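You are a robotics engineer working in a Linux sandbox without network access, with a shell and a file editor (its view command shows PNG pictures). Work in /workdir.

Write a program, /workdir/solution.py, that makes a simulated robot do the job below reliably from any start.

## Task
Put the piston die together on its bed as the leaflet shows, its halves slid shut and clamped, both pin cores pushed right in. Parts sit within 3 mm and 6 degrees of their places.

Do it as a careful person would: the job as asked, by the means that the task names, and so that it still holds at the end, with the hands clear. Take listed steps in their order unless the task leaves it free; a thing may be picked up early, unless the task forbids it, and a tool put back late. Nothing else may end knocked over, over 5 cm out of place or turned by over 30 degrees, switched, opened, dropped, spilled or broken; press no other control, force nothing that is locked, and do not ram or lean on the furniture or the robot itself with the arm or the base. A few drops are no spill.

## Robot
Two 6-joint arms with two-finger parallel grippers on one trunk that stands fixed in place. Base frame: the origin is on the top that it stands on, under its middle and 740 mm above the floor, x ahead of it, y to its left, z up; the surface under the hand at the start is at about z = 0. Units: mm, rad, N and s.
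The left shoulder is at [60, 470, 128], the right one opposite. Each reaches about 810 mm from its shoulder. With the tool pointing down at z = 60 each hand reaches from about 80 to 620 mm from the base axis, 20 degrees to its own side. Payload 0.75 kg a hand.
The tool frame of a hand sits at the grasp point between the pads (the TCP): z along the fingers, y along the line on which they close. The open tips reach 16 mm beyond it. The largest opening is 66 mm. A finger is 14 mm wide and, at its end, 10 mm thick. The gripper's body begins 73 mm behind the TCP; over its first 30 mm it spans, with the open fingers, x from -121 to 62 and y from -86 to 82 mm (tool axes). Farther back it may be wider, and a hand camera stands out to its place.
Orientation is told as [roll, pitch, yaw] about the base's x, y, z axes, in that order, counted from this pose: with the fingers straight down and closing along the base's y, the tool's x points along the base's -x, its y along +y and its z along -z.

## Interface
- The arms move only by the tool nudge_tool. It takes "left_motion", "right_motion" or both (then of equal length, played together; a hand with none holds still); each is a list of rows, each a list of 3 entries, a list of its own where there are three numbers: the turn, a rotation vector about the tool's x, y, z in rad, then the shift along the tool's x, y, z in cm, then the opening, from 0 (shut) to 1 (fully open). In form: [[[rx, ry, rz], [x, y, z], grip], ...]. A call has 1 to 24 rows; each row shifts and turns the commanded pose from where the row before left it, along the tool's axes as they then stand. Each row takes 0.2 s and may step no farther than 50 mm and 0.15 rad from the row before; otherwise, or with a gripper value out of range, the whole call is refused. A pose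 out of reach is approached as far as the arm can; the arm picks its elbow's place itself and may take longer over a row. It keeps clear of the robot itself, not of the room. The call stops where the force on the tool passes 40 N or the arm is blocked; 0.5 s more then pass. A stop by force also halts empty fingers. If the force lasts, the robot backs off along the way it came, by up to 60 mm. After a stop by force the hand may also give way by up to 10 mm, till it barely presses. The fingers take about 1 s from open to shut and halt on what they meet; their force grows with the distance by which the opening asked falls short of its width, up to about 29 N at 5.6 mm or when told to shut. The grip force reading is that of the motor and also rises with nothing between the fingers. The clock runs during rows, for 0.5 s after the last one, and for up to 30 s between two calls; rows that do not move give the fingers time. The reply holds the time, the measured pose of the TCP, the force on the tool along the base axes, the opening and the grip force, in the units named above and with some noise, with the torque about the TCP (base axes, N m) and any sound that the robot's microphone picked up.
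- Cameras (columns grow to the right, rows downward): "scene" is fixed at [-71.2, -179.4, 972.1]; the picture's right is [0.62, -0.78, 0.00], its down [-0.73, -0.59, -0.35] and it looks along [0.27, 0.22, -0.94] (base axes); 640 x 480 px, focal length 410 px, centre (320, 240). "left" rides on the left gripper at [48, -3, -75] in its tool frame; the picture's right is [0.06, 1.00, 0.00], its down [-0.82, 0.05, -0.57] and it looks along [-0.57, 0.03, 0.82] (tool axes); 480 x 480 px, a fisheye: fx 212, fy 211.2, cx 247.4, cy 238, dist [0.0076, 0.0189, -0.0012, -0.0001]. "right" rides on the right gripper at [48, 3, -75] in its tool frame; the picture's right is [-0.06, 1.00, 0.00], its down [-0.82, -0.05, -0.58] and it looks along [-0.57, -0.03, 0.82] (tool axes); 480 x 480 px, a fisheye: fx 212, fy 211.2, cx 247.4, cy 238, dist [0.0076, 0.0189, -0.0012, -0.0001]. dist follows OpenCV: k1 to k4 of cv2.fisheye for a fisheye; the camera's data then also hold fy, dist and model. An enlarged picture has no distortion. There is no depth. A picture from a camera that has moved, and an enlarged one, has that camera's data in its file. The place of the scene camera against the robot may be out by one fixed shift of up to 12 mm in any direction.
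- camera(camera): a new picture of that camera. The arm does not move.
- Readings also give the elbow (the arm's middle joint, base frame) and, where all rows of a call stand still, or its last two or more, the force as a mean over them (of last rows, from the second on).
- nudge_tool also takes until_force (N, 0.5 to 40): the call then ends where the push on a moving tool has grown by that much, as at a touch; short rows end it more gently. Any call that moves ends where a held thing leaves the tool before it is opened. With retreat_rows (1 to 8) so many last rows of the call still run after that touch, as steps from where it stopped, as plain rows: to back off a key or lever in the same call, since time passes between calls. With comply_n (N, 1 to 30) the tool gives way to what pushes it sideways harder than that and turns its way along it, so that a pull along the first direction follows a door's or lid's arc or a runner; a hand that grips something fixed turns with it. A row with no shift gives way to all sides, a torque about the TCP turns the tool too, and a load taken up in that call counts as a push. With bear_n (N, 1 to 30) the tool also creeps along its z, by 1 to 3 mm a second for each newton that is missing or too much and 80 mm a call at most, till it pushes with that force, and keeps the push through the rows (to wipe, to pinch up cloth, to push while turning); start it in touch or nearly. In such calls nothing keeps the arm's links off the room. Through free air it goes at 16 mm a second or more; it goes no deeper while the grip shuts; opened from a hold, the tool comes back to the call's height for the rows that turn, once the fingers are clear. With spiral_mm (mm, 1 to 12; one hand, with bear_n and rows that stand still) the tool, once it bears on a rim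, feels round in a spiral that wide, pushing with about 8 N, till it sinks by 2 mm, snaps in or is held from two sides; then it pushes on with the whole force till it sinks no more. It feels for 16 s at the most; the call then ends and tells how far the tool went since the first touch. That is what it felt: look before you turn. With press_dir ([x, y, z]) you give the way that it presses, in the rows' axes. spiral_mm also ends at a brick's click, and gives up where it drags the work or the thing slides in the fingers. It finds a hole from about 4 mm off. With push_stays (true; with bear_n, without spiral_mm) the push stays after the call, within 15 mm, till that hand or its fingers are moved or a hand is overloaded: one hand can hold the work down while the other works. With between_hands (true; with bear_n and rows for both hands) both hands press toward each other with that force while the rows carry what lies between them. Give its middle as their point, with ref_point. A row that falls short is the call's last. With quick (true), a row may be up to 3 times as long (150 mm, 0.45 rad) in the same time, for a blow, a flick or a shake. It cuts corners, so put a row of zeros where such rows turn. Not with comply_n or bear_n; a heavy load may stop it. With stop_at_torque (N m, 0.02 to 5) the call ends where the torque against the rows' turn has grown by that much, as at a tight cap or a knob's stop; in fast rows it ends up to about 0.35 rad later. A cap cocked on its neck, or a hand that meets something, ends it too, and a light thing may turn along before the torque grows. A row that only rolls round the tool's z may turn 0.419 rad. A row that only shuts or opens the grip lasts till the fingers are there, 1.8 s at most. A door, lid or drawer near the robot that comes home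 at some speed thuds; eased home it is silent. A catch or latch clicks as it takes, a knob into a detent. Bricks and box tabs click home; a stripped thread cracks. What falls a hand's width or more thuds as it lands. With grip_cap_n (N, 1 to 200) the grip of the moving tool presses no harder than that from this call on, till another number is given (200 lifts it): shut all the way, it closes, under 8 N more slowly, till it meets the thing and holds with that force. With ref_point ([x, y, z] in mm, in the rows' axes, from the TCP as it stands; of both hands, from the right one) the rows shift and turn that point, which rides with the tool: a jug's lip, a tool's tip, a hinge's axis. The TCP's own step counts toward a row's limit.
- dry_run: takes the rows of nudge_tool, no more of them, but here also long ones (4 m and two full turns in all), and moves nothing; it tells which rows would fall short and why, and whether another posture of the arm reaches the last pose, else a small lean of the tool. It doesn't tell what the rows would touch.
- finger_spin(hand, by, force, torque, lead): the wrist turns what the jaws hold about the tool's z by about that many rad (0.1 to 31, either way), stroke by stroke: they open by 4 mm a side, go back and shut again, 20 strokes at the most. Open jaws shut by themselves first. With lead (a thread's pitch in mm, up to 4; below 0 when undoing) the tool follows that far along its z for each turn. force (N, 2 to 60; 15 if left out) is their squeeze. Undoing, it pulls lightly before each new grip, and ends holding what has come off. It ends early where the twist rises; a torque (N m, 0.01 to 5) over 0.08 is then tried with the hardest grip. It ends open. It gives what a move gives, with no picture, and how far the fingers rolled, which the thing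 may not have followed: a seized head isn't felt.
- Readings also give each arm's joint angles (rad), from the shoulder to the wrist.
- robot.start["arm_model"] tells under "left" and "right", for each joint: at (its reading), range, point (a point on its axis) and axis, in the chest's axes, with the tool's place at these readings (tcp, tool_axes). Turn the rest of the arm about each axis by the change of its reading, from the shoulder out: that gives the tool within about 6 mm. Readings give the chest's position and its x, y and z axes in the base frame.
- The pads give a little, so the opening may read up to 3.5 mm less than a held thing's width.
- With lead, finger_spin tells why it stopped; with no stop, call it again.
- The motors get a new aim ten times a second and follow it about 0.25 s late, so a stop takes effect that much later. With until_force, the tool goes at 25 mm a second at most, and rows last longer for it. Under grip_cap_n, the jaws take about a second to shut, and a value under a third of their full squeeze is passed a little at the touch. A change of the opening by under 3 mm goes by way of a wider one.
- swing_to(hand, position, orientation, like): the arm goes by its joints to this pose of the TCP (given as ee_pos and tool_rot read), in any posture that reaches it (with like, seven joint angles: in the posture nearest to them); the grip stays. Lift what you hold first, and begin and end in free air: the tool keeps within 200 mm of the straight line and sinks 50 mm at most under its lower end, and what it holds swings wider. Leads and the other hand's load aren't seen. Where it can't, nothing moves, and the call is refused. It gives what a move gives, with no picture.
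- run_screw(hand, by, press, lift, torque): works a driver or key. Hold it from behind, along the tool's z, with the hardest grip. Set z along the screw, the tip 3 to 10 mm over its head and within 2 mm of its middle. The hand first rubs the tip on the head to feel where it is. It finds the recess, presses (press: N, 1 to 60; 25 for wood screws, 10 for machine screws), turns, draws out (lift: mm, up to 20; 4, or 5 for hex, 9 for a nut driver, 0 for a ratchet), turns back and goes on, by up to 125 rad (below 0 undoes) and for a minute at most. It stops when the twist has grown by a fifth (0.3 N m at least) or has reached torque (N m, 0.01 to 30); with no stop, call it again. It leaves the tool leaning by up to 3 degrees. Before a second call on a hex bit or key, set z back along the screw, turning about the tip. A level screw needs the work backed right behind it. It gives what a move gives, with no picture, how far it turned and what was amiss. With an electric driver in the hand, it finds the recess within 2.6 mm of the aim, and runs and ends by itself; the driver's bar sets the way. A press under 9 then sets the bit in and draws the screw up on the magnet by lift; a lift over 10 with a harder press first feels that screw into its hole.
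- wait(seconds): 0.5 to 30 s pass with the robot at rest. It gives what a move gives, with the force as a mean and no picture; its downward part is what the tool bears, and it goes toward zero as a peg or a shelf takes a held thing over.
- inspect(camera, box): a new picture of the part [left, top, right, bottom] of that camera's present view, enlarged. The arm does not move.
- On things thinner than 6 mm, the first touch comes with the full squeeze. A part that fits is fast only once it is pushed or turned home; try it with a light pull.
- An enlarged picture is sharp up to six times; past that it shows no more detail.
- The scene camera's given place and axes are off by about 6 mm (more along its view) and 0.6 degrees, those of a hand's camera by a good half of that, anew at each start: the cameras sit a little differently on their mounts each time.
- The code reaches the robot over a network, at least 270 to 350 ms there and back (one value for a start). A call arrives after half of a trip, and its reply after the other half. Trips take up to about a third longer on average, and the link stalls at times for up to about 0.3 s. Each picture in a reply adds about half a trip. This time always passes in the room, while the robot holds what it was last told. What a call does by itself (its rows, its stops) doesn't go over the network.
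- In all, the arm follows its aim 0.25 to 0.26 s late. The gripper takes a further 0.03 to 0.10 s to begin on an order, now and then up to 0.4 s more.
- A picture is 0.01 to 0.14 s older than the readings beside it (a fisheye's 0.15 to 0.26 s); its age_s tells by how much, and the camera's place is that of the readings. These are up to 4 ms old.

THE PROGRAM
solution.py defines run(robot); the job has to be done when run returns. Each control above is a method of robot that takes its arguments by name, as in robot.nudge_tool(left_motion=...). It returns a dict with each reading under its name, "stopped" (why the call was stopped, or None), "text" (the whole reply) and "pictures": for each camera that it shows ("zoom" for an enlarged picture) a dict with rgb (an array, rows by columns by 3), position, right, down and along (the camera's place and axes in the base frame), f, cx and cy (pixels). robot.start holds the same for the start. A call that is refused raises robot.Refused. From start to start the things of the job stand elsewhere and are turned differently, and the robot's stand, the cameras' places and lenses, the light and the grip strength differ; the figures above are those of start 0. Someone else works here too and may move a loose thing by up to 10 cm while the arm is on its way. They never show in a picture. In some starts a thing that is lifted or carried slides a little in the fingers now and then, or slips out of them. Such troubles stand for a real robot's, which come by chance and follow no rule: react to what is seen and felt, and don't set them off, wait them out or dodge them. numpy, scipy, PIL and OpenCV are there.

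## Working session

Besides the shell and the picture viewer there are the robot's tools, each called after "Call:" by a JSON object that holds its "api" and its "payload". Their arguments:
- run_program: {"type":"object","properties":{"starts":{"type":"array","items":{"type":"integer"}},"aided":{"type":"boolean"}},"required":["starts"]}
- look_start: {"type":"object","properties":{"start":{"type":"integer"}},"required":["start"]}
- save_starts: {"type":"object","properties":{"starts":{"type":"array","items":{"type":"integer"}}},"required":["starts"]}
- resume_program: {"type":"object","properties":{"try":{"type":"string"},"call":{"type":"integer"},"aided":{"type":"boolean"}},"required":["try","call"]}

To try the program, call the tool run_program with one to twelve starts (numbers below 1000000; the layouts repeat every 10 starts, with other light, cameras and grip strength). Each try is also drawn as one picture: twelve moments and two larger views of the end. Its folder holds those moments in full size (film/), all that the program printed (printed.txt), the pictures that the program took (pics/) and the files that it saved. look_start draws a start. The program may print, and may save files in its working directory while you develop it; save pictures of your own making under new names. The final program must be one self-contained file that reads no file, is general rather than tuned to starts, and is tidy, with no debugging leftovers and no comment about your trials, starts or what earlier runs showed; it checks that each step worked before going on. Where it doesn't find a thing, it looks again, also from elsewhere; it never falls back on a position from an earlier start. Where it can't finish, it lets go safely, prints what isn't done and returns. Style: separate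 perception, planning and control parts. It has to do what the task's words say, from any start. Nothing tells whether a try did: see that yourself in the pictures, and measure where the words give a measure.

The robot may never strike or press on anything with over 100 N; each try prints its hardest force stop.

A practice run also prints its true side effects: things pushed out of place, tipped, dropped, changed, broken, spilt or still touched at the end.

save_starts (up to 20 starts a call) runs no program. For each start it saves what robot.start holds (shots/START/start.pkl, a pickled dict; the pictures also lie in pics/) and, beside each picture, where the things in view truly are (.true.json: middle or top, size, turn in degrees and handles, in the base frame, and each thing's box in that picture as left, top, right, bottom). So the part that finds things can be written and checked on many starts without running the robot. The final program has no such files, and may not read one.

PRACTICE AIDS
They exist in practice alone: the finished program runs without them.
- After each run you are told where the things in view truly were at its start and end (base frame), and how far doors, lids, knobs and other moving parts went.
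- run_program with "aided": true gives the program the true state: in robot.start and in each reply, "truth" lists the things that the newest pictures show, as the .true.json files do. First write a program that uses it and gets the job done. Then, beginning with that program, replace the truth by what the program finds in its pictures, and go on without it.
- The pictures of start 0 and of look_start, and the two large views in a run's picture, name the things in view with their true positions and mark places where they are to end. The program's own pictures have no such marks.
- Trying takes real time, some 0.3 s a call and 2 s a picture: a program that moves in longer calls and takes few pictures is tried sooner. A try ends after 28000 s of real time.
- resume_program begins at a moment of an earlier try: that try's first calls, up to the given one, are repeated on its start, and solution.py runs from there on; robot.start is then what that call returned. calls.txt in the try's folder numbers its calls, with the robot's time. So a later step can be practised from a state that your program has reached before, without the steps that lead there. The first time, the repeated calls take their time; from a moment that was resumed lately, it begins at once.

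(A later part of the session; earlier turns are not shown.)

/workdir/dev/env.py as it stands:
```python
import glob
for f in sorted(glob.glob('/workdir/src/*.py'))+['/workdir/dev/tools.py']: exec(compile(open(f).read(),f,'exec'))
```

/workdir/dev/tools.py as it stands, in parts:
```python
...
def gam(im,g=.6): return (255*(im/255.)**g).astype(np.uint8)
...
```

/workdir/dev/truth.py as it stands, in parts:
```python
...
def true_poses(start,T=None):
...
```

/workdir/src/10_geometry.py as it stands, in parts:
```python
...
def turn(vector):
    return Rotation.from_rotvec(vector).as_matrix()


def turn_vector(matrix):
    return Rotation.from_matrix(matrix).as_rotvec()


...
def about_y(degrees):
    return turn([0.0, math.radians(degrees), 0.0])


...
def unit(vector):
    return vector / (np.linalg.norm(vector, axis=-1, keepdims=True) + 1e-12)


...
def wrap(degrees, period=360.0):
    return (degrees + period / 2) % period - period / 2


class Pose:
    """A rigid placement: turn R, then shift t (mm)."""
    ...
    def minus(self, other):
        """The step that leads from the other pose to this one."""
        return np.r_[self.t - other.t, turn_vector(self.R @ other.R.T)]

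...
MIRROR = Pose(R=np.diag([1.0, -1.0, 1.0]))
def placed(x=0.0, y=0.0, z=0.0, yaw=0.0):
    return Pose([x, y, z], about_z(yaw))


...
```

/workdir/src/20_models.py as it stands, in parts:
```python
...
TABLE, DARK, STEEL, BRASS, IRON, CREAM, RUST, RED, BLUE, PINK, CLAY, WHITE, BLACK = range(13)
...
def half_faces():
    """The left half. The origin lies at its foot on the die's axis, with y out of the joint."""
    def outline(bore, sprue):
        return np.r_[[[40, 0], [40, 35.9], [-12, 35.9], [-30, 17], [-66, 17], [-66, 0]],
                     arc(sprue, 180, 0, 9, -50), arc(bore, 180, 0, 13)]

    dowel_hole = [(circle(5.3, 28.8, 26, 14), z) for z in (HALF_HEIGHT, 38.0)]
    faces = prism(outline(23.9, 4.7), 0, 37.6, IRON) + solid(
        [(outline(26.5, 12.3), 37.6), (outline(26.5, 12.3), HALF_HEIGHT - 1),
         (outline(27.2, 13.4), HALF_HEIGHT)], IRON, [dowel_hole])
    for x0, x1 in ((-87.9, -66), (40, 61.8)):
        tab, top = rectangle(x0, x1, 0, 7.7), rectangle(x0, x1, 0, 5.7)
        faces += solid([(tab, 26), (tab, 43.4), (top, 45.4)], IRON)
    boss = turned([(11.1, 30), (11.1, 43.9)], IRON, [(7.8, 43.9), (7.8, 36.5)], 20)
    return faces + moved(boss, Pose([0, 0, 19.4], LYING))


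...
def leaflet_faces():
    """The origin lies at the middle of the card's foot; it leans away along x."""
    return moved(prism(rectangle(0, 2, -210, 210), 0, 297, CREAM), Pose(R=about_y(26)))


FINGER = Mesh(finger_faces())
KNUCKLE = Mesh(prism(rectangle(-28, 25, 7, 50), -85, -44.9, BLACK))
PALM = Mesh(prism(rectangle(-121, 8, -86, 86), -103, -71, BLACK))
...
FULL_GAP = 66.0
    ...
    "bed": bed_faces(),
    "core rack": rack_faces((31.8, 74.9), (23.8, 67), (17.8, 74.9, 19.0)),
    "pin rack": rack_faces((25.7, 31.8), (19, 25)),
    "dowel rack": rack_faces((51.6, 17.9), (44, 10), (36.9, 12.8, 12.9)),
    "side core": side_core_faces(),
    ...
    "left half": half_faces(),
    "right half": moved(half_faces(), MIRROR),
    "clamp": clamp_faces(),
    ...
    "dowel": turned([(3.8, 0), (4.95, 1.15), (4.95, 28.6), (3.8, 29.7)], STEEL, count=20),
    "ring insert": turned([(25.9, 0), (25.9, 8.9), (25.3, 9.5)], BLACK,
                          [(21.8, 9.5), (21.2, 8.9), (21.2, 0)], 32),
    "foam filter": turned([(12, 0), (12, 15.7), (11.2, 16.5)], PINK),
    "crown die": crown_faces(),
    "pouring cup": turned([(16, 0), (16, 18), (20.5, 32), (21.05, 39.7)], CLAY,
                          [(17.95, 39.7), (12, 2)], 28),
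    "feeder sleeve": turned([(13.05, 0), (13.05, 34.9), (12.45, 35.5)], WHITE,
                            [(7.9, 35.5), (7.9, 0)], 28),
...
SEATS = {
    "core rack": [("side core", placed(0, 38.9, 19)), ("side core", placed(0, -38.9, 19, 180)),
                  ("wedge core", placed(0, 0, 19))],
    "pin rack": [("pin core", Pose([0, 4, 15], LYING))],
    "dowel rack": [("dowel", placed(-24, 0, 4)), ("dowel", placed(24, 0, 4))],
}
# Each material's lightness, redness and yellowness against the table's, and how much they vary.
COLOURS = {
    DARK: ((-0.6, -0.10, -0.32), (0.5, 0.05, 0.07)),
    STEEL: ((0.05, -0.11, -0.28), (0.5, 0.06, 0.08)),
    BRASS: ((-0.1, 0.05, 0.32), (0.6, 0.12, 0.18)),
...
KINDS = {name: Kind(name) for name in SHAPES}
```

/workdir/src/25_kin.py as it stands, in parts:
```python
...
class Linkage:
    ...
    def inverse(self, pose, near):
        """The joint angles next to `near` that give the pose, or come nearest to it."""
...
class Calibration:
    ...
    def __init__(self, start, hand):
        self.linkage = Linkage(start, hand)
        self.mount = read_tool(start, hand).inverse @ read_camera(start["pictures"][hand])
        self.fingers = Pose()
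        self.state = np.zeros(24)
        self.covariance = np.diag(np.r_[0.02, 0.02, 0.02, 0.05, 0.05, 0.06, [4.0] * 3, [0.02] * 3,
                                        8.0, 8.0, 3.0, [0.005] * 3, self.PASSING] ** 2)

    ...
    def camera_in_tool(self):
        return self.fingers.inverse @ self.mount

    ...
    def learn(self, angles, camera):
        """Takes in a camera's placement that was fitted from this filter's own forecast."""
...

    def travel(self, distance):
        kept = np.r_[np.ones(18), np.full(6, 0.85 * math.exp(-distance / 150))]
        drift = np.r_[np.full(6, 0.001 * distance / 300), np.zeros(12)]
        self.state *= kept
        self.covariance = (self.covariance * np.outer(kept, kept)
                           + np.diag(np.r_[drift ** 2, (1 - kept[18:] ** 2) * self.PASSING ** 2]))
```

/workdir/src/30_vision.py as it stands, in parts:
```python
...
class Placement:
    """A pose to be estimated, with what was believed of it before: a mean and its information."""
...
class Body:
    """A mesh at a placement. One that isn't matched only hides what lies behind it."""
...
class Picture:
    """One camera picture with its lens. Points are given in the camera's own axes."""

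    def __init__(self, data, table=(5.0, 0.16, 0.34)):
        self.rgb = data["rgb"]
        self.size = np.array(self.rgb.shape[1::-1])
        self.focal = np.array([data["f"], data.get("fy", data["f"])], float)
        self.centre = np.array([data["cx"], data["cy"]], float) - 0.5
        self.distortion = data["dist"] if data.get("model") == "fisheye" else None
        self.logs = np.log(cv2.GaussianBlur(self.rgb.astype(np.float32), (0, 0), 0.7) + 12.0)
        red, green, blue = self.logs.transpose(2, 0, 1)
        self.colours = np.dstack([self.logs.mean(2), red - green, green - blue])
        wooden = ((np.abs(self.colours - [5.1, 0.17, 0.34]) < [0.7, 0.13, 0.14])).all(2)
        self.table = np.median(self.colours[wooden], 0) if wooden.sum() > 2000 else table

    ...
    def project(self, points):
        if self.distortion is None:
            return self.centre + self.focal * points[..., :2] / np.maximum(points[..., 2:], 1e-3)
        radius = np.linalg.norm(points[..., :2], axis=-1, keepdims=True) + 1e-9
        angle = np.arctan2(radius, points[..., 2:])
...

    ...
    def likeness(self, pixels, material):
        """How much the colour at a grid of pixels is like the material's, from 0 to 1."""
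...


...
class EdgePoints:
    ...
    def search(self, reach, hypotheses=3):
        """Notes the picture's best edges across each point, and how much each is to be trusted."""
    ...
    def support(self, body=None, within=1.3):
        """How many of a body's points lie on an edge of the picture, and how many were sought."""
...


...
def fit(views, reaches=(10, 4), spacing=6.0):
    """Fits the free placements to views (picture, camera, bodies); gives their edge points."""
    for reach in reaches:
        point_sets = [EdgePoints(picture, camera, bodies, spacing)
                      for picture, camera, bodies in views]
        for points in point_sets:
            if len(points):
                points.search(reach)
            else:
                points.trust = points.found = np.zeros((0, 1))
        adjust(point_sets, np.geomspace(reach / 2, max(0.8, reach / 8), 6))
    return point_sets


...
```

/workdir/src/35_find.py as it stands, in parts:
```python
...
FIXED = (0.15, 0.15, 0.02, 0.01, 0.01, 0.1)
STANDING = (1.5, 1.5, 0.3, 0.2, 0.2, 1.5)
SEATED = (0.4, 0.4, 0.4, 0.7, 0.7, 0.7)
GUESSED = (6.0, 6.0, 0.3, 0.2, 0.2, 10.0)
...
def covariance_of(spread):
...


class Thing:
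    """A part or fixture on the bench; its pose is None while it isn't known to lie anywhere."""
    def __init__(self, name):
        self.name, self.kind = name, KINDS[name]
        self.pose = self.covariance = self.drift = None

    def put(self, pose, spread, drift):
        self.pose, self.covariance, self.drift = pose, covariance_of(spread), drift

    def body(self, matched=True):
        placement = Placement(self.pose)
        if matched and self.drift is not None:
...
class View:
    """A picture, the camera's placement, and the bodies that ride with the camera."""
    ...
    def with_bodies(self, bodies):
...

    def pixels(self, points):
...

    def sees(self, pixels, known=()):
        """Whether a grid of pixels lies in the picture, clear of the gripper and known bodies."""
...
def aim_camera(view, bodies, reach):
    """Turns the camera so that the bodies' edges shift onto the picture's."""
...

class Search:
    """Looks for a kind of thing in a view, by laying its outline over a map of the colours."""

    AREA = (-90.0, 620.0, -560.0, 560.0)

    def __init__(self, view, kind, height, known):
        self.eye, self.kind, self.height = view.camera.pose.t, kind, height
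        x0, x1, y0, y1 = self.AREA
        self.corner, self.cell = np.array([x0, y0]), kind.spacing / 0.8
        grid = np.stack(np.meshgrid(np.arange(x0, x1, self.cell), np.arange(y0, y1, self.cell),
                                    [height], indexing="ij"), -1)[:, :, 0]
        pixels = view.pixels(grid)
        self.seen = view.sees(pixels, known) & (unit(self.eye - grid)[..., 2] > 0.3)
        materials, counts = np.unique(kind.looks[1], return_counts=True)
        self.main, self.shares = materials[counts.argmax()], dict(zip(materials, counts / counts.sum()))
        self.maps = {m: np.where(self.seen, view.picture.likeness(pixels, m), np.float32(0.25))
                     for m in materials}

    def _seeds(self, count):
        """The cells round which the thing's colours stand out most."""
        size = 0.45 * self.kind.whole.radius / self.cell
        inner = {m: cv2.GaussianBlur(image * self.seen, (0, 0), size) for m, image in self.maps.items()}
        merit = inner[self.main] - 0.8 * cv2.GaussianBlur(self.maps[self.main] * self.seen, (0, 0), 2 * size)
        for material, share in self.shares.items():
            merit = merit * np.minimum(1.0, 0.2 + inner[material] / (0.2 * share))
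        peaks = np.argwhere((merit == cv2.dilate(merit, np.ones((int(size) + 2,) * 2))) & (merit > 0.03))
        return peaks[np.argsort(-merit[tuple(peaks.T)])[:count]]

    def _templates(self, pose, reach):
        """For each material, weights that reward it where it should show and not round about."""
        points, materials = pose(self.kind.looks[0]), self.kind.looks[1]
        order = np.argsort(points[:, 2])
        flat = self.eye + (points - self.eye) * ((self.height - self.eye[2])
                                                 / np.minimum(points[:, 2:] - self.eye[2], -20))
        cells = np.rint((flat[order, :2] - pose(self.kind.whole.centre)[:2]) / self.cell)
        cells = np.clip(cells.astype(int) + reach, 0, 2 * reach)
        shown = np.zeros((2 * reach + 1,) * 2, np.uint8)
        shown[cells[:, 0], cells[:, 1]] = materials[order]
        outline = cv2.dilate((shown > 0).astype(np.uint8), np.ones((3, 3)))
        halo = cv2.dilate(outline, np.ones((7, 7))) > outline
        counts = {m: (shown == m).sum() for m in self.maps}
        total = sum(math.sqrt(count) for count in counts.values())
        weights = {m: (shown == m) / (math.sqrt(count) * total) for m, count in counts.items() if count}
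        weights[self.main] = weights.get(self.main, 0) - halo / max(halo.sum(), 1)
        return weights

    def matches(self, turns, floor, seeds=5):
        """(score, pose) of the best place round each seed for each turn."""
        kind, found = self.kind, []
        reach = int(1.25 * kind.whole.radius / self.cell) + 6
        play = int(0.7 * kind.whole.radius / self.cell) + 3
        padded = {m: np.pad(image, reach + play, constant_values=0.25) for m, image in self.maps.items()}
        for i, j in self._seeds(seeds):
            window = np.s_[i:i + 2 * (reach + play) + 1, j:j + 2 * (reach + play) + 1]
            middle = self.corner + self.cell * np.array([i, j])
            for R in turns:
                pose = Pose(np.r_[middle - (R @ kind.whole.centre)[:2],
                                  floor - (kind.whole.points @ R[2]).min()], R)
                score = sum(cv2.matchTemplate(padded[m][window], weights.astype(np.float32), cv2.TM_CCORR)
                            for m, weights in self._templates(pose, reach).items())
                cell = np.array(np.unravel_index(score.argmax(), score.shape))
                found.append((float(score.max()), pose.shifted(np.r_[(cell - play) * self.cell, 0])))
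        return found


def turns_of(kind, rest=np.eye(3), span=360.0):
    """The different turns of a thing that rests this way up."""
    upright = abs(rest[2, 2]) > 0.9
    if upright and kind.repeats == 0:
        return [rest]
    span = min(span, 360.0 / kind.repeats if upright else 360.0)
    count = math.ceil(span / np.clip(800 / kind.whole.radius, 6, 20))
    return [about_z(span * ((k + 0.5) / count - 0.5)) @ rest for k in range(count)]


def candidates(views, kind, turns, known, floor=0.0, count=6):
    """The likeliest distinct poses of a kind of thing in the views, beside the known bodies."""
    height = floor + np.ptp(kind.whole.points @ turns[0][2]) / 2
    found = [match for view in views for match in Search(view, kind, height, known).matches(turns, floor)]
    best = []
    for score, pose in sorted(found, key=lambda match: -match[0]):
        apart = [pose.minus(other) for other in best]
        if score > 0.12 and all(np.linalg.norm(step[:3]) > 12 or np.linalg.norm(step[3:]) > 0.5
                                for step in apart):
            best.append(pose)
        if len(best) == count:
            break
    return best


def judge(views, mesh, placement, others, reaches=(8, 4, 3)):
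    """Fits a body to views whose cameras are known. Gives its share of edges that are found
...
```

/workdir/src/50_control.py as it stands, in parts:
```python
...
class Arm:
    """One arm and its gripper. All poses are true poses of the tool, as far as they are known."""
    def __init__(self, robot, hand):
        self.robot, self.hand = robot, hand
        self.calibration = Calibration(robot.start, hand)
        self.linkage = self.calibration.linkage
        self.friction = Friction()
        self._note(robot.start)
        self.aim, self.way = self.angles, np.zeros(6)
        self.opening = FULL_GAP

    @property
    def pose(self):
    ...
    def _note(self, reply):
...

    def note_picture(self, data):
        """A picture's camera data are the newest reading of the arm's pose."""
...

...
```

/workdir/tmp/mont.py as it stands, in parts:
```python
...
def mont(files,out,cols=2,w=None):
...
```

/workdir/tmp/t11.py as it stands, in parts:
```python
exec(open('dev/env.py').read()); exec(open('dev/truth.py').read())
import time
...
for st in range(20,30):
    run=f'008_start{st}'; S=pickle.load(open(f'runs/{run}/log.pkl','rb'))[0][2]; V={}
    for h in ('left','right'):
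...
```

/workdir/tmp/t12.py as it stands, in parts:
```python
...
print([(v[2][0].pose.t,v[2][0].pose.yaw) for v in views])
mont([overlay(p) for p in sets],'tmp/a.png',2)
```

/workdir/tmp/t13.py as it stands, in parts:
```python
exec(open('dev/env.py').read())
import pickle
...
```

```bash
cd /workdir
python - <<'P'
s=open('/workdir/src/35_find.py').read()
s=s.replace('''        self.pose = self.covariance = self.drift = None

    def put(self, pose, spread, drift):
        self.pose, self.covariance, self.drift = pose, covariance_of(spread), drift
''','''        self.pose = self.covariance = self.drift = None
        self.doubted = False

    def put(self, pose, spread, drift):
        self.pose, self.covariance, self.drift = pose, covariance_of(spread), drift
        self.doubted = False
''')
s=s.replace('''        size = 0.45 * self.kind.whole.radius / self.cell
''','''        size = (0.8 if self.kind.name == "ring insert" else 0.45) * self.kind.whole.radius / self.cell
''')
open('/workdir/src/35_find.py','w').write(s)
s=open('/workdir/src/20_models.py').read()
s=s.replace("0, 297, CREAM), Pose(R=about_y(26)))","0, 304, CREAM), Pose(R=about_y(28)))")
open('/workdir/src/20_models.py','w').write(s)
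P
cat > src/40_eye.py <<'P'
# =============================================================================================
# Perception: the camera on a hand
# =============================================================================================

# How far a held thing may have moved in the fingers, along and about the tool's axes.
GRIPPED = (0.3, 0.3, 0.5, 0.7, 1.2, 0.7)
SLIPPED = (1.5, 0.6, 4.0, 2.0, 8.0, 2.0)


class Bench:
    """What is known of the things on the table."""

    def __init__(self):
        self.bed, self.leaflet = Thing("bed"), Thing("leaflet")
        self.things = [self.bed]

    def add(self, name):
        self.things.append(Thing(name))
        return self.things[-1]

    def known(self, *but):
        return [thing for thing in self.things if thing.pose is not None and thing not in but]

    def scenery(self, *but):
        return [thing.body(False) for thing in self.known(*but) if not thing.doubted]


def gripper_bodies(placement, tool, gap, matched=False):
    """The gripper's bodies, where the tool has this pose within the placement."""
    sides = [tool @ side @ Pose([0, gap / 2, 0]) for side in (Pose(), MIRROR)]
    return ([Body(FINGER, placement, matched, side) for side in sides]
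            + [Body(KNUCKLE, placement, False, side) for side in sides]
            + [Body(PALM, placement, False, tool)])


class Eye:
    """Keeps an arm's calibration, the things' places and the held thing's pose up to date."""

    def __init__(self, robot, bench, arm):
        self.robot, self.bench, self.arm, self.calibration = robot, bench, arm, arm.calibration
        self.lens = Picture(robot.start["pictures"][arm.hand])

    def snap(self, focus=None, size=170):
        """A new view: the whole picture, or the part round a point enlarged."""
        arm = self.arm
        if focus is None:
            data = self.robot.camera(camera=arm.hand)["pictures"][arm.hand]
        else:
            pixel = self.lens.project(self.calibration.camera(arm.angles).pose.inverse(focus))
            corner = np.clip(pixel - size / 2, 60, 420 - size).astype(int)
            box = np.r_[corner, corner + size].tolist()
            data = self.robot.inspect(camera=arm.hand, box=box)["pictures"]["zoom"]
        picture = Picture(data, self.lens.table, focus is None)
        if focus is None:
            self.lens = picture
        arm.note_picture(data)
        camera, tool = self.calibration.camera(arm.angles), self.calibration.camera_in_tool.inverse
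        riders = gripper_bodies(camera, tool, arm.gap)
        if arm.held:
            riders.append(Body(arm.held.kind.mesh, camera, False, tool @ arm.hold))
        return View(picture, camera, riders)

    def locate(self, view, widen=1.0):
        """Fits the camera and the known things to a view. Tells whether that worked."""
        things = self.bench.known()
        bodies = [thing.body(not thing.doubted) for thing in things]
        spread = np.sqrt(np.diag(np.linalg.inv(view.camera.information)))
        reach = widen * 3 * view.picture.focal[0] * (spread[:3].max() / 200 + spread[3:].max())
        aim_camera(view, bodies, int(np.clip(reach, 8, 60)))
        points, = fit([view.with_bodies(bodies)], (8 * widen, 4, 3), 5.0)
        hit, sought = points.support()
        if hit < 30 or hit < 0.5 * sought:
            view.camera.pose = view.camera.prior
            return False
        self.calibration.learn(self.arm.angles, view.camera)
        for thing, body in zip(things, bodies):
            hit, sought = points.support(body)
            if thing.drift is not None and sought >= 12 and hit >= 0.55 * sought:
                thing.pose, thing.covariance = body.pose, body.placement.covariance
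            elif thing.loose and sought >= 25 and hit < 0.35 * sought:
                thing.doubted = True
        return True

    def locate_by_bed(self, view):
        """Finds the bed in a view whose camera may be far from where it is thought to be."""
        bed, forecast = self.bench.bed, view.camera.pose
        for apparent in candidates([view], bed.kind, turns_of(bed.kind, span=48), [], count=3):
            placement = Placement(bed.pose or apparent, None if bed.pose else (40, 40, 0.01, 0.01, 0.01, 20))
            view.camera.pose = placement.pose @ apparent.inverse @ forecast
            body = Body(bed.kind.mesh, placement)
            aim_camera(view, [body], 20)
            hit, sought = fit([view.with_bodies([body])], (16, 12, 8, 5, 3), 4.0)[0].support()
            if hit > 60 and hit > 0.65 * sought:
                bed.pose = body.pose
                view.camera.information = self.calibration.loosen_base(self.arm.angles)
                view.camera.prior = forecast
                fit([view.with_bodies([bed.body()])], (4, 3), 4.0)
                self.calibration.learn(self.arm.angles, view.camera)
                return True
        view.camera.pose = forecast
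        return False

    def look(self, focus=None):
        """Takes a picture and learns from it. Gives the view, or None if it couldn't be placed."""
        view = self.snap(focus)
        located = self.locate(view) or self.locate(view, 2.5)
        if not located and focus is None:
            located = self.locate_by_bed(view)
        return view if located else None

    def measure_fingers(self, pictures_and_gaps):
        """Learns where the fingers lie before the camera."""
        calibration, camera = self.calibration, Placement(Pose())
        placement = Placement(Pose(), (4.0, 4.0, 4.0, 0.4, 0.4, 0.4))
        views = [(picture, camera, gripper_bodies(placement, calibration.mount.inverse, gap, True))
                 for picture, gap in pictures_and_gaps]
        fit(views, (16, 10, 6, 3), 4.0)
        calibration.fingers = calibration.mount @ placement.pose @ calibration.mount.inverse

    def find(self, thing, views, rests=(np.eye(3),), floor=0.0):
        """Seeks a thing that lies on the table one of these ways up."""
        kind, others, best = thing.kind, self.bench.scenery(thing), (0.0, None)
        for rest in rests:
            for pose in candidates(views, kind, turns_of(kind, rest), others, floor, count=3):
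                placement = Placement(pose, GUESSED)
                edges, colour = judge(views, kind.whole, placement, others)
                if edges > 0.62 and colour > 0.5 and edges + colour > best[0]:
                    best = (edges + colour, placement.pose)
        if best[0]:
            thing.put(best[1], (2.0, 2.0, 0.3, 0.2, 0.2, 2.0), STANDING if thing.loose else FIXED)
        return best[0] > 0
P
python - <<'P'
s=open('/workdir/src/30_vision.py').read()
s=s.replace("def __init__(self, data, table=(5.0, 0.16, 0.34)):","def __init__(self, data, table=(5.0, 0.16, 0.34), wide=True):")
s=s.replace("if wooden.sum() > 2000 else table","if wide and wooden.sum() > 2000 else table")
s=s.replace("                points.search(reach)\n","                points.search(int(reach))\n")
open('/workdir/src/30_vision.py','w').write(s)
s=open('/workdir/src/35_find.py').read()
s=s.replace('''        self.doubted = False

    def put''','''        self.loose, self.doubted = name != "bed" and name not in SEATS, False

    def put''')
open('/workdir/src/35_find.py','w').write(s)
s=open('/workdir/src/25_kin.py').read()
s=s.replace('''    def travel(self, distance):''','''    def loosen_base(self, angles):
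        """Allows for the bench's frame being taken from a first sight of the bed."""
        if not self.anchored:
            self.covariance[12:18, 12:18] += np.diag([10.0, 10.0, 0.0, 0.0, 0.0, 0.04]) ** 2
        self.anchored = True
        return self.camera(angles).information

    def travel(self, distance):''')
s=s.replace('''        self.fingers = Pose()
''','''        self.fingers, self.anchored = Pose(), False
''')
open('/workdir/src/25_kin.py','w').write(s)
s=open('/workdir/src/50_control.py').read()
s=s.replace('''        self.opening = FULL_GAP

''','''        self.opening, self.held, self.hold = FULL_GAP, None, None

''')
open('/workdir/src/50_control.py','w').write(s)
P
cat > dev/replay.py <<'P'
import pickle
class Replay:
    """Feeds a logged run's replies back, in order."""
    class Refused(Exception): pass
    def __init__(s,run): s.items=pickle.load(open(f'/workdir/runs/{run}/log.pkl','rb')); s.start=s.items[0][2]; s.i=0; s.tag=''
    def __getattr__(s,name):
        def f(**k):
            s.i+=1
            if s.i>=len(s.items): raise EOFError('end of log')
            n,kk,r=s.items[s.i]
            if n!=name: raise EOFError(f'call {s.i}: asked {name}, logged {n}')
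            return r
        return f
    def seek(s,name,**k):
        "skip to just before the next call of that name"
        while s.items[s.i+1][0]!=name: s.i+=1
    def save(s): pass
P
cat > tmp/t14.py <<'P'
exec(open('dev/env.py').read()); exec(open('dev/truth.py').read()); exec(open('dev/replay.py').read())
import time
for st in map(int,sys.argv[1:]):
    R=Replay(f'008_start{st}'); B=Bench(); TP=true_poses(st); t0=time.time()
    for h,names in (('left',['core rack','pin rack','left half','clamp','clamp','ring insert']),('right',['dowel rack','pin rack','right half','crown die','foam filter','pouring cup','feeder sleeve'])):
        a=Arm(R,h); E=Eye(R,B,a); T=[B.add(n) for n in names]; V=[]; G=[]
        for k in range(3):
            R.seek('camera'); a._note(R.items[R.i][2]); a.calibration.travel(200)
            v=E.snap(); G.append((v.picture,a.gap))
            ok=E.locate_by_bed(v) if k==0 else E.locate(v) or E.locate(v,2.5) or E.locate_by_bed(v)
            d=v.camera.pose.minus(v.camera.prior); print(st,h,k,ok,d[:3],np.degrees(d[3:]),f'{time.time()-t0:.0f}s')
            if ok:
                V.append(v)
                for t in T:
                    if t.pose is None and (k==2 or not t.loose) and E.find(t,V) and not t.loose:
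                        for n,seat in SEATS[t.name]: B.add(n).put(t.pose@seat,(1.5,1.5,.5,1,1,2),SEATED)
        E.measure_fingers(G); f=a.calibration.fingers; print('  fingers',f.t,np.degrees(turn_vector(f.R)),'base',a.calibration.state[12:18])
    W=TP[0][1]@B.bed.pose.inverse; print('  bed',B.bed.pose.t,B.bed.pose.yaw); out=''
    for t in B.things[1:]:
        if t.pose is None: out+=f' {t.name}:MISSING'; continue
        p=W@t.pose; e=min((np.linalg.norm(p.t-q.t),wrap(p.yaw-q.yaw,360/max(1,t.kind.repeats)) if t.kind.repeats else 0) for m,q in TP if m==t.name); out+=f' {t.name}:{e[0]:.1f}/{e[1]:.0f}'+('?' if t.doubted else '')
    print(out,f'{time.time()-t0:.0f}s')
P
export OMP_NUM_THREADS=1 OPENBLAS_NUM_THREADS=1; (python tmp/t14.py 20 21 22 23 24 > tmp/o1.txt 2>&1 &  python tmp/t14.py 25 26 27 28 29 > tmp/o2.txt 2>&1; wait); cat tmp/o1.txt tmp/o2.txt
```

```text
20 left 0 True [ 2.43  2.33 -1.92] [ 2.38 -2.28 -0.46] 1s
20 left 1 True [ 2.36 -1.39 -0.72] [ 0.06 -0.15  0.01] 3s
20 left 2 True [-3.94  5.12 -0.  ] [-0.07  0.08 -0.09] 4s
  fingers [ 0.86  2.36 -3.54] [0.08 0.37 0.05] base [-1.11  9.47  0.28  0.    0.   -0.02]
20 right 0 True [-7.12 15.11  1.45] [-0.03 -0.59 -3.06] 10s
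20 right 1 True [-3.55 -1.65 -0.67] [-0.09 -0.19 -0.11] 12s
20 right 2 True [-3.33  1.42 -0.1 ] [-0.04 -0.    0.15] 14s
  fingers [ 3.71 -2.29 -0.49] [0.03 0.07 0.09] base [-7.77 11.79  0.11 -0.   -0.   -0.02]
  bed [205.64  56.81  -0.  ] -1.183320096078482
 core rack:0.4/-0 pin rack:0.7/0 left half:1.7/0 clamp:0.3/0 clamp:1.3/-0 ring insert:MISSING side core:1.2/-0 side core:0.5/-0 wedge core:1.5/-0 pin core:0.9/0 dowel rack:1.1/-0 pin rack:MISSING right half:1.2/0 crown die:0.8/1 foam filter:1.3/0 pouring cup:0.9/0 feeder sleeve:1.0/0 dowel:0.8/0 dowel:0.8/0 21s
21 left 0 True [ 3.84 -0.4  -3.77] [-0.06 -3.   -0.32] 1s
21 left 1 True [ 3.43 -0.5   1.  ] [-0.17 -0.23  0.03] 3s
21 left 2 True [ 1.77  5.25 -0.79] [0.36 0.17 0.04] 3s
  fingers [-2.52  3.05 -1.01] [ 0.25  0.01 -0.15] base [ 1.73  8.68 -0.17  0.   -0.   -0.02]
21 right 0 True [ 9.58 15.36  3.86] [-1.54 -0.74 -2.82] 10s
21 right 1 True [-2.75 -2.43  0.29] [ 0.51 -0.22 -0.09] 12s
21 right 2 True [ 4.52 -5.34  0.32] [-0.36  0.01  0.17] 13s
  fingers [-0.09 -0.83 -3.72] [-0.73  0.52 -0.31] base [ 9.34 12.86  0.95 -0.   -0.    0.01]
  bed [222.21  10.01   0.  ] -0.37802987895190737
 core rack:0.2/0 pin rack:0.3/-0 left half:1.5/-1 clamp:0.6/1 clamp:0.1/-0 ring insert:MISSING side core:0.3/0 side core:0.3/-0 wedge core:0.3/1 pin core:0.8/0 dowel rack:1.4/-0 pin rack:0.8/-0 right half:1.2/0 crown die:1.5/0 foam filter:1.3/0 pouring cup:0.5/0 feeder sleeve:1.0/0 dowel:1.2/0 dowel:1.5/0 pin core:1.3/0 20s
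22 left 0 True [-1.89  3.52  6.22] [2.3  0.71 0.15] 1s
22 left 1 True [-11.51  10.56   0.05] [-0.22  0.69  0.08] 4s
22 left 2 True [ 2.83 -5.76  0.51] [-0.66  0.07 -0.09] 4s
  fingers [2.05 0.33 2.62] [0.35 0.2  0.18] base [  0.17 -22.39   1.31   0.     0.     0.07]
22 right 0 True [ 26.58 -11.91  11.26] [-0.69  3.1   5.15] 12s
22 right 1 True [10.71  7.37 -0.13] [ 1.14  0.01 -0.08] 15s
22 right 2 True [  4.44 -10.35  -0.54] [-0.5   0.36  0.07] 15s
  fingers [-2.09 -0.74 -6.15] [-0.26  0.38 -0.44] base [ 29.11 -27.42   1.02  -0.    -0.     0.1 ]
  bed [214.91  47.99  -0.  ] 6.885132818725965
 core rack:0.7/-0 pin rack:0.6/-0 left half:1.2/1 clamp:0.7/1 clamp:1.7/-2 ring insert:MISSING side core:0.4/0 side core:0.4/-0 wedge core:0.6/-0 pin core:1.3/0 dowel rack:2.2/-0 pin rack:1.5/-0 right half:1.2/-0 crown die:2.0/1 foam filter:0.8/0 pouring cup:2.5/0 feeder sleeve:0.9/0 dowel:2.9/0 dowel:3.5/0 pin core:2.0/0 23s
23 left 0 True [ 0.03 -0.45  2.76] [-0.93 -0.31  0.13] 1s
23 left 1 True [1.88 3.5  0.16] [-0.47 -0.06 -0.08] 4s
23 left 2 True [-1.07  3.48  0.37] [0.07 0.1  0.13] 4s
  fingers [-1.93  2.9   0.04] [ 0.26  0.58 -0.25] base [ 1.37  7.4   0.83  0.   -0.    0.  ]
23 right 0 True [10.82 17.06 -4.14] [-1.52 -5.38  1.41] 11s
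23 right 1 True [-4.12  0.78  0.03] [-0.75 -0.24 -0.07] 13s
23 right 2 True [ 0.09 -0.6   0.92] [-0.29 -0.08  0.13] 13s
  fingers [ 1.02 -2.8  -0.34] [ 0.36  0.13 -0.03] base [-4.56 14.28 -0.16 -0.    0.    0.02]
  bed [216.77  56.93  -0.  ] 0.1523437346913488
 core rack:1.1/-0 pin rack:0.9/-0 left half:1.4/-0 clamp:0.6/1 clamp:1.0/0 ring insert:MISSING side core:2.3/-0 side core:1.6/-0 wedge core:2.1/-0 pin core:0.8/0 dowel rack:2.2/-0 pin rack:1.5/0 right half:1.2/-0 crown die:1.4/0 foam filter:1.7/0 pouring cup:1.7/0 feeder sleeve:1.5/0 dowel:2.9/0 dowel:3.4/0 pin core:1.1/0 19s
24 left 0 True [-3.84  1.82 10.68] [0.33 2.76 0.59] 1s
24 left 1 True [1.11 0.97 0.14] [-0.22  0.37  0.02] 3s
24 left 2 True [-3.11  2.89  0.5 ] [-0.15  0.05  0.13] 3s
  fingers [ 4.12  4.86 -2.82] [0.46 0.19 0.1 ] base [1.67 3.8  1.48 0.   0.   0.  ]
24 right 0 True [-1.95  7.62 -6.4 ] [-2.69 -2.82 -0.15] 9s
24 right 1 True [-2.24 -3.43 -2.16] [ 0.2  -0.74 -0.17] 10s
24 right 2 True [ 1.   -0.25 -1.13] [-0.66  0.14 -0.1 ] 12s
  fingers [-0.8  1.8 -8.1] [ 0.05 -0.07 -0.04] base [-5.58  4.29 -0.87 -0.   -0.   -0.  ]
  bed [202.94  51.07  -0.  ] -0.26114973369570604
 core rack:0.3/-0 pin rack:2.2/0 left half:1.2/0 clamp:0.5/1 clamp:1.1/0 ring insert:MISSING side core:0.7/-0 side core:0.7/-1 wedge core:1.0/-0 pin core:1.0/0 dowel rack:3.1/0 pin rack:MISSING right half:3.0/0 crown die:3.6/1 foam filter:2.0/0 pouring cup:3.0/0 feeder sleeve:0.7/0 dowel:8.0/0 dowel:7.4/0 19s
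25 left 0 True [0.38 1.74 1.81] [ 1.19 -0.34  0.01] 1s
25 left 1 True [ 3.27 -1.23 -0.34] [-0.41 -0.24  0.01] 3s
25 left 2 True [ 4.97  4.82 -0.06] [ 0.25  0.13 -0.11] 4s
  fingers [-3.25 -3.01  0.86] [-0.14  0.17 -0.12] base [ 3.88  4.95  0.3   0.   -0.   -0.02]
25 right 0 True [-10.49   7.12   5.44] [0.01 0.4  0.99] 11s
25 right 1 True [-8.35 -9.61 -0.91] [ 0.03 -0.87  0.01] 13s
25 right 2 True [-0.66 -6.38  0.66] [0.12 0.1  0.1 ] 13s
  fingers [ 0.63 -2.79 -4.51] [-0.71  0.21 -0.16] base [-7.77  5.34  1.01 -0.    0.   -0.03]
  bed [204.63  -0.3   -0.  ] -1.7768332103016033
 core rack:0.9/-0 pin rack:1.0/-0 left half:1.3/-1 clamp:0.6/1 clamp:0.9/-1 ring insert:MISSING side core:1.4/-0 side core:1.0/-0 wedge core:1.1/0 pin core:0.8/0 dowel rack:0.9/0 pin rack:1.1/-0 right half:1.8/-0 crown die:1.8/0 foam filter:1.5/0 pouring cup:0.9/0 feeder sleeve:MISSING dowel:1.5/0 dowel:1.0/0 pin core:0.5/0 19s
26 left 0 True [-1.69  3.1   7.45] [1.81 1.11 0.31] 1s
26 left 1 True [-1.    3.36  0.18] [-0.42 -0.04  0.01] 3s
26 left 2 True [4.18 5.24 0.37] [ 0.17  0.05 -0.03] 4s
  fingers [-1.69 -2.07 -4.18] [0.79 0.23 0.14] base [ 3.78 -0.55  1.26  0.   -0.    0.  ]
26 right 0 True [-2.88  4.25  0.94] [ 1.65  1.53 -0.73] 10s
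26 right 1 True [-0.9  -2.36 -0.85] [-0.05 -0.54 -0.06] 12s
26 right 2 True [-2.78  2.26  0.47] [0.03 0.26 0.13] 13s
  fingers [ 5.28  0.73 -4.88] [ 0.07 -0.45 -0.12] base [-3.24 -2.39  0.06 -0.    0.   -0.01]
  bed [207.11  48.77  -0.  ] 0.17152301428256866
 core rack:0.4/-0 pin rack:0.4/-0 left half:1.3/-0 clamp:0.6/0 clamp:0.7/-3 ring insert:MISSING side core:1.0/-0 side core:0.7/-0 wedge core:1.2/-0 pin core:0.3/0 dowel rack:1.1/-0 pin rack:0.8/-0 right half:0.7/0 crown die:1.1/-1 foam filter:0.7/0 pouring cup:0.3/0 feeder sleeve:0.8/0 dowel:1.2/0 dowel:1.4/0 pin core:1.2/0 21s
27 left 0 True [1.81 0.88 3.87] [-0.25 -1.68 -0.34] 1s
27 left 1 True [ 4.51 -1.3  -0.63] [-0.15 -0.27  0.09] 3s
27 left 2 True [3.23 4.63 0.26] [ 0.42 -0.09 -0.06] 4s
  fingers [-1.38 -0.92 -5.31] [-0.11 -0.01  0.35] base [ 1.85  8.58  0.49  0.   -0.   -0.03]
27 right 0 True [ 3.42  2.32 -4.23] [-2.81 -1.22 -2.57] 12s
27 right 1 True [-2.28 -1.63  0.53] [ 0.37 -0.09 -0.09] 14s
27 right 2 True [ 5.88 -1.96 -0.48] [-0.34 -0.18  0.11] 15s
  fingers [-3.56  3.04 -2.5 ] [-0.05  0.38  0.12] base [ 4.31  9.65 -0.25 -0.   -0.   -0.01]
  bed [214.18 -45.85  -0.  ] -1.579033415892461
 core rack:0.3/-0 pin rack:0.4/-0 left half:1.7/-0 clamp:0.8/-0 clamp:0.5/0 ring insert:702.3/0? side core:0.4/-0 side core:0.4/-1 wedge core:0.3/0 pin core:0.4/0 dowel rack:1.0/0 pin rack:0.6/0 right half:0.9/-0 crown die:0.6/0 foam filter:0.9/0 pouring cup:0.3/0 feeder sleeve:0.1/0 dowel:0.9/0 dowel:0.9/0 pin core:0.8/0 23s
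28 left 0 True [-0.34  1.04  7.15] [-1.41  0.15  0.23] 1s
28 left 1 True [ 4.98 -1.7  -1.06] [-0.35 -0.06  0.08] 4s
28 left 2 True [-0.15  9.5   0.69] [ 0.18 -0.02 -0.2 ] 4s
  fingers [-0.5   2.86 -4.2 ] [0.59 0.54 0.67] base [ 3.89 15.16  0.83 -0.    0.   -0.03]
28 right 0 True [-10.98   9.11   1.68] [ 4.65  2.22 -3.97] 11s
28 right 1 True [-4.82 -3.2  -1.67] [ 0.14 -0.2  -0.1 ] 14s
28 right 2 True [ 0.71 -0.44  1.09] [0.24 0.08 0.11] 15s
  fingers [-0.08 -0.12 -4.04] [0.22 0.26 0.25] base [-3.61  8.94 -0.07  0.    0.   -0.04]
  bed [210.87 -44.13  -0.  ] -2.102707073423865
 core rack:0.5/-0 pin rack:0.5/-0 left half:1.7/0 clamp:0.5/-1 clamp:0.7/0 ring insert:740.6/0? side core:1.1/-0 side core:0.8/-1 wedge core:0.6/0 pin core:0.6/0 dowel rack:1.2/-0 pin rack:0.9/0 right half:1.4/0 crown die:1.9/-0 foam filter:1.3/0 pouring cup:0.5/0 feeder sleeve:MISSING pin core:1.3/0 dowel:1.2/0 dowel:1.2/0 21s
29 left 0 True [-0.99  0.55  1.36] [0.37 0.89 0.22] 1s
29 left 1 True [-4.52  5.89 -1.65] [-0.15 -0.33 -0.07] 3s
29 left 2 True [-4.59  0.57  0.37] [-0.43  0.39  0.04] 3s
  fingers [ 0.57 -3.47  1.42] [-0.06  0.25  1.1 ] base [-1.71  0.39  0.39  0.    0.    0.03]
29 right 0 True [ 2.57 11.71 -4.11] [-1.13 -0.76  0.06] 9s
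29 right 1 True [0.98 0.81 0.05] [ 0.3  -0.08 -0.13] 11s
29 right 2 True [ 1.12 -5.05 -0.34] [-0.53  0.01  0.19] 11s
  fingers [-0.92 -2.39 -3.82] [ 0.48 -0.05 -0.22] base [ 2.1   2.23 -0.21 -0.   -0.    0.03]
  bed [206.76   7.08  -0.  ] 1.8515995494311512
 core rack:0.9/-0 pin rack:1.1/-0 left half:MISSING clamp:1.9/-0 clamp:1.7/-0 ring insert:MISSING side core:1.5/-0 side core:0.9/-1 wedge core:1.3/0 pin core:0.8/0 dowel rack:1.1/-0 pin rack:0.5/0 right half:1.6/0 crown die:1.5/0 foam filter:1.7/0 pouring cup:0.9/0 feeder sleeve:0.6/0 dowel:1.2/0 dowel:1.2/0 pin core:0.7/0 17s
```

```bash
cd /workdir && cat > tmp/t15.py <<'P'
exec(open('dev/env.py').read()); exec(open('dev/truth.py').read()); exec(open('dev/replay.py').read())
ims=[]
for st,hand,name in ((20,'left','ring insert'),(21,'left','ring insert'),(20,'right','pin rack'),(24,'right','pin rack'),(25,'right','feeder sleeve'),(29,'left','left half')):
    R=Replay(f'008_start{st}'); B=Bench(); TP=true_poses(st); B.bed.pose=TP[0][1]
    for n,p in TP[1:]:
        if n in SEATS and not (n==name and p.t[1]<0): B.add(n).put(p,FIXED,FIXED)
    for h in ('left','right'):
        a=Arm(R,h); E=Eye(R,B,a); V=[]
        for k in range(3):
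            R.seek('camera'); a._note(R.items[R.i][2]); a.calibration.travel(200); v=E.snap()
            if h==hand and (E.locate_by_bed(v) if k==0 else E.locate(v)): V.append(v)
        if h==hand: break
    K=KINDS[name]; P=[p for n,p in TP if n==name][-1]; O=B.scenery()
    print(st,name,P.t,'true:',[np.round(judge([v],K.whole,Placement(P,GUESSED),O),2) for v in V])
    for p in candidates(V,K,turns_of(K),O,count=3):
        pl=Placement(p,GUESSED); print('   ',p.t,p.yaw,np.round(judge(V,K.whole,pl,O),2),pl.pose.t)
    for v in V:
        u=v.pixels(P(K.mesh.centre)); im=cv2.getRectSubPix(v.picture.rgb,(100,100),tuple(map(float,u))); ims.append(gam(cv2.resize(im,(200,200)),.7))
mont(ims,'tmp/a.png',6)
P
export OMP_NUM_THREADS=1 OPENBLAS_NUM_THREADS=1; python tmp/t15.py
```

```text
20 ring insert [ 32. 334.   0.] true: [array([0., 0.]), array([0., 0.]), array([0.75, 0.65])]
    [470. 108.   0.] 0.0 [0.5  0.61] [475.99 102.74   0.03]
    [488.  92.   0.] 0.0 [0.5  0.61] [487.32  89.79   0.01]
    [470. -44.   0.] 0.0 [0.39 0.66] [467.14 -47.53   0.  ]
21 ring insert [103. 224.   0.] true: [array([0.79, 0.72]), array([0., 0.]), array([0.99, 0.83])]
    [ 564. -226.    0.] 0.0 [0.54 0.8 ] [ 567.75 -223.23    0.  ]
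    [ 452. -114.    0.] 0.0 [0.28 0.65] [ 453.92 -113.5     0.  ]
    [470. 176.   0.] 0.0 [0.35 0.35] [473.31 180.92  -0.05]
20 pin rack [ 170. -236.    0.] true: [array([0.97, 0.71]), array([0.93, 0.67]), array([0.99, 0.68])]
    [ 170. -236.    0.] -171.0 [0.94 0.69] [ 170.02 -236.03   -0.2 ]
    [ 172. -236.    0.] 153.00000000000003 [0.87 0.69] [ 170.03 -236.05   -0.14]
    [ 166. -236.    0.] -135.0 [0.19 0.37] [ 169.49 -234.47   -0.07]
24 pin rack [ 170. -236.    0.] true: [array([0.92, 0.73]), array([0.88, 0.64]), array([0.92, 0.7 ])]
    [ 172. -240.    0.] -171.0 [0.76 0.66] [ 170.41 -236.6     0.13]
    [ 172. -236.    0.] 153.00000000000003 [0.73 0.66] [ 170.47 -236.72    0.15]
    [ 170. -240.    0.] -135.0 [0.17 0.39] [ 171.72 -237.69    0.  ]
25 feeder sleeve [ 45. -88.   0.] true: [array([0.94, 0.77]), array([0., 0.]), array([0.27, 0.68])]
    [ 430. -304.    0.] 0.0 [0.5  0.93] [ 431.65 -303.5     0.01]
    [40.  6.  0.] 0.0 [0.32 0.78] [40.51  9.35  0.  ]
    [422.  62.   0.] 0.0 [0.27 0.95] [425.07  61.14   0.01]
29 left half [196.29 166.15   0.  ] true: [array([0.87, 0.69]), array([0.88, 0.64]), array([0.84, 0.66])]
    [ 212.54 -204.55    0.  ] -38.91891891891892 [0.33 0.6 ] [ 218.62 -198.46   -0.04]
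    [ 205.97 -151.73    0.  ] 136.21621621621622 [0.33 0.68] [ 210.19 -140.68   -0.01]
    [321.16 -66.56   0.  ] -116.75675675675677 [0.15 0.64] [319.48 -60.72  -0.02]
```

View /workdir/tmp/a.png

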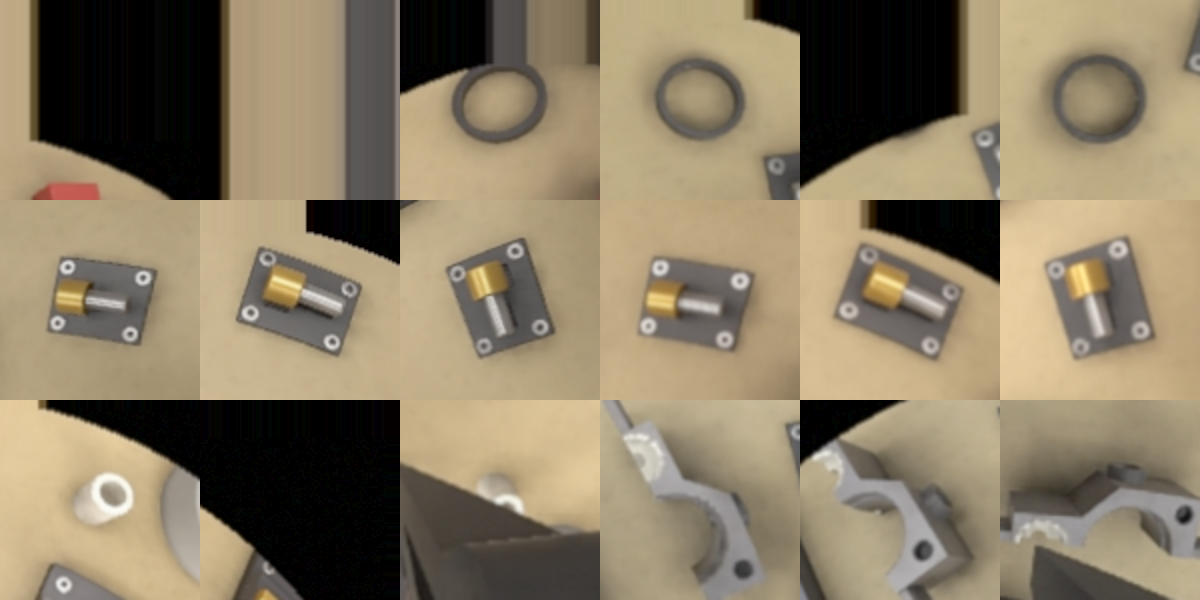

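```bash
cd /workdir && python - <<'P'
s=open('src/35_find.py').read()
a=s.index('class Search:'); b=s.index('def turns_of')
s=s[:a]+'''class Search:
    """Looks for a kind of thing in a view, by laying its outline over a map of the colours."""

    AREA = (-90.0, 560.0, -560.0, 560.0)

    def __init__(self, view, kind, height, known):
        self.eye, self.kind, self.height = view.camera.pose.t, kind, height
        x0, x1, y0, y1 = self.AREA
        self.corner, self.cell = np.array([x0, y0]), kind.spacing / 0.8
        self.reach = int(1.25 * kind.whole.radius / self.cell) + 6
        grid = np.stack(np.meshgrid(np.arange(x0, x1, self.cell), np.arange(y0, y1, self.cell),
                                    [height], indexing="ij"), -1)[:, :, 0]
        pixels = view.pixels(grid)
        seen = view.sees(pixels, known) & (unit(self.eye - grid)[..., 2] > 0.3)
        self.maps = {material: np.where(seen, view.picture.likeness(pixels, material),
                                        np.float32(0.55 if material == TABLE else 0.15))
                     for material in [TABLE, *np.unique(kind.looks[1])]}

    def _templates(self, pose, eye):
        """For each material, weights that reward it where it should show: the table's round about."""
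        points, materials, reach = pose(self.kind.looks[0]), self.kind.looks[1], self.reach
        order = np.argsort(points[:, 2])
        flat = eye + (points - eye) * (self.height - eye[2]) / np.minimum(points[:, 2:] - eye[2], -20)
        cells = np.rint((flat[order, :2] - pose(self.kind.whole.centre)[:2]) / self.cell)
        cells = np.clip(cells.astype(int) + reach, 0, 2 * reach)
        shown = np.zeros((2 * reach + 1,) * 2, np.uint8)
        shown[cells[:, 0], cells[:, 1]] = materials[order]
        inside = (shown != TABLE).astype(np.uint8)
        halo = cv2.dilate(inside, np.ones((9, 9))) > cv2.dilate(inside, np.ones((3, 3)))
        counts = {material: (shown == material).sum() for material in self.maps if material != TABLE}
        total = sum(math.sqrt(count) for count in counts.values())
        weights = {material: 0.5 * (shown == material) / (math.sqrt(max(count, 1)) * total)
                   for material, count in counts.items()}
        weights[TABLE] = 0.5 * (halo / halo.sum() - inside / inside.sum())
        return weights

    def _score(self, maps, weights):
        return sum(cv2.filter2D(maps[material], -1, weights[material].astype(np.float32),
                                borderType=cv2.BORDER_REPLICATE) for material in maps)

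    def _resting(self, R, cell, floor):
        middle = self.corner + self.cell * np.array(cell) - (R @ self.kind.whole.centre)[:2]
        return Pose(np.r_[middle, floor - (self.kind.whole.points @ R[2]).min()], R)

    def _seeds(self, turns, floor, count):
        """The cells where the thing, seen from straight above, fits best in some turn."""
        merit = np.max([self._score(self.maps, self._templates(self._resting(R, (0, 0), floor),
                                                               np.r_[self.corner, 1e5]))
                        for R in turns[::2]], 0)
        merit = cv2.GaussianBlur(merit, (0, 0), 1.0)
        peaks = np.argwhere(merit == cv2.dilate(merit, np.ones((self.reach // 2 * 2 + 1,) * 2)))
        return [cell for cell in peaks[np.argsort(-merit[tuple(peaks.T)])[:count]]
                if merit[tuple(cell)] > 0.6 * merit.max()]

    def matches(self, turns, floor, seeds=4):
        """(score, pose) of the best place round each seed for each turn."""
        found, play = [], self.reach // 2
        for cell in self._seeds(turns, floor, seeds):
            low = np.maximum(cell - self.reach - play, 0)
            window = tuple(slice(*ends) for ends in zip(low, cell + self.reach + play + 1))
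            maps = {material: image[window] for material, image in self.maps.items()}
            for R in turns:
                score = self._score(maps, self._templates(self._resting(R, cell, floor), self.eye))
                best = low + np.unravel_index(score.argmax(), score.shape)
                found.append((float(score.max()), self._resting(R, best, floor)))
        return found


'''+s[b:]
s=s.replace("if score > 0.12 and all(","if score > 0.25 and all(")
open('src/35_find.py','w').write(s)
s=open('src/20_models.py').read()
s=s.replace("COLOURS = {\n","COLOURS = {\n    TABLE: ((-0.08, 0.0, 0.0), (0.3, 0.05, 0.07)),\n")
open('src/20_models.py','w').write(s)
s=open('tmp/t14.py').read()
s=s.replace("print(st,h,k,ok,d[:3]","ok or print(st,h,k,ok,d[:3]").replace("f=a.calibration.fingers; print(","f=a.calibration.fingers; 0 and print(").replace("print('  bed',","print(st,'bed',").replace("out+=f' {t.name}:{e[0]:.1f}/{e[1]:.0f}'+('?' if t.doubted else '')","out+=(f' {t.name}:{e[0]:.1f}/{e[1]:.0f}'+('?' if t.doubted else ''))*int(e[0]>2.5 or t.doubted)")
open('tmp/t14.py','w').write(s)
P
export OMP_NUM_THREADS=1 OPENBLAS_NUM_THREADS=1; (python tmp/t14.py 20 21 22 23 24 > tmp/o1.txt 2>&1 &  python tmp/t14.py 25 26 27 28 29 > tmp/o2.txt 2>&1; wait); cat tmp/o1.txt tmp/o2.txt
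```

```text
20 bed [205.64  56.81  -0.  ] -1.1833200960812922
 pin rack:MISSING 36s
21 bed [222.21  10.01   0.  ] -0.37802987894914697
 23s
22 bed [215.15  48.24  -0.  ] 6.899822774479363
 dowel:2.8/0 24s
23 bed [216.84  57.27  -0.  ] 0.16454930843871757
 dowel:3.1/0 dowel:3.5/0 25s
24 bed [202.89  51.47  -0.  ] -0.24911982551019968
 dowel rack:4.6/1 pin rack:3.8/1 right half:3.3/0 crown die:4.7/1 pouring cup:4.7/0 dowel:6.6/0 dowel:6.2/0 pin core:3.2/0 24s
25 bed [203.97  -0.43  -0.  ] -1.9029627695101194
 27s
26 bed [206.7   49.16  -0.  ] 0.08669524468716262
 26s
27 bed [213.78 -45.41  -0.  ] -1.5368481262860267
 23s
28 bed [209.86 -43.99  -0.  ] -2.2157013750882095
 feeder sleeve:MISSING 24s
29 bed [206.76   7.08  -0.  ] 1.8515995494287638
 23s
```

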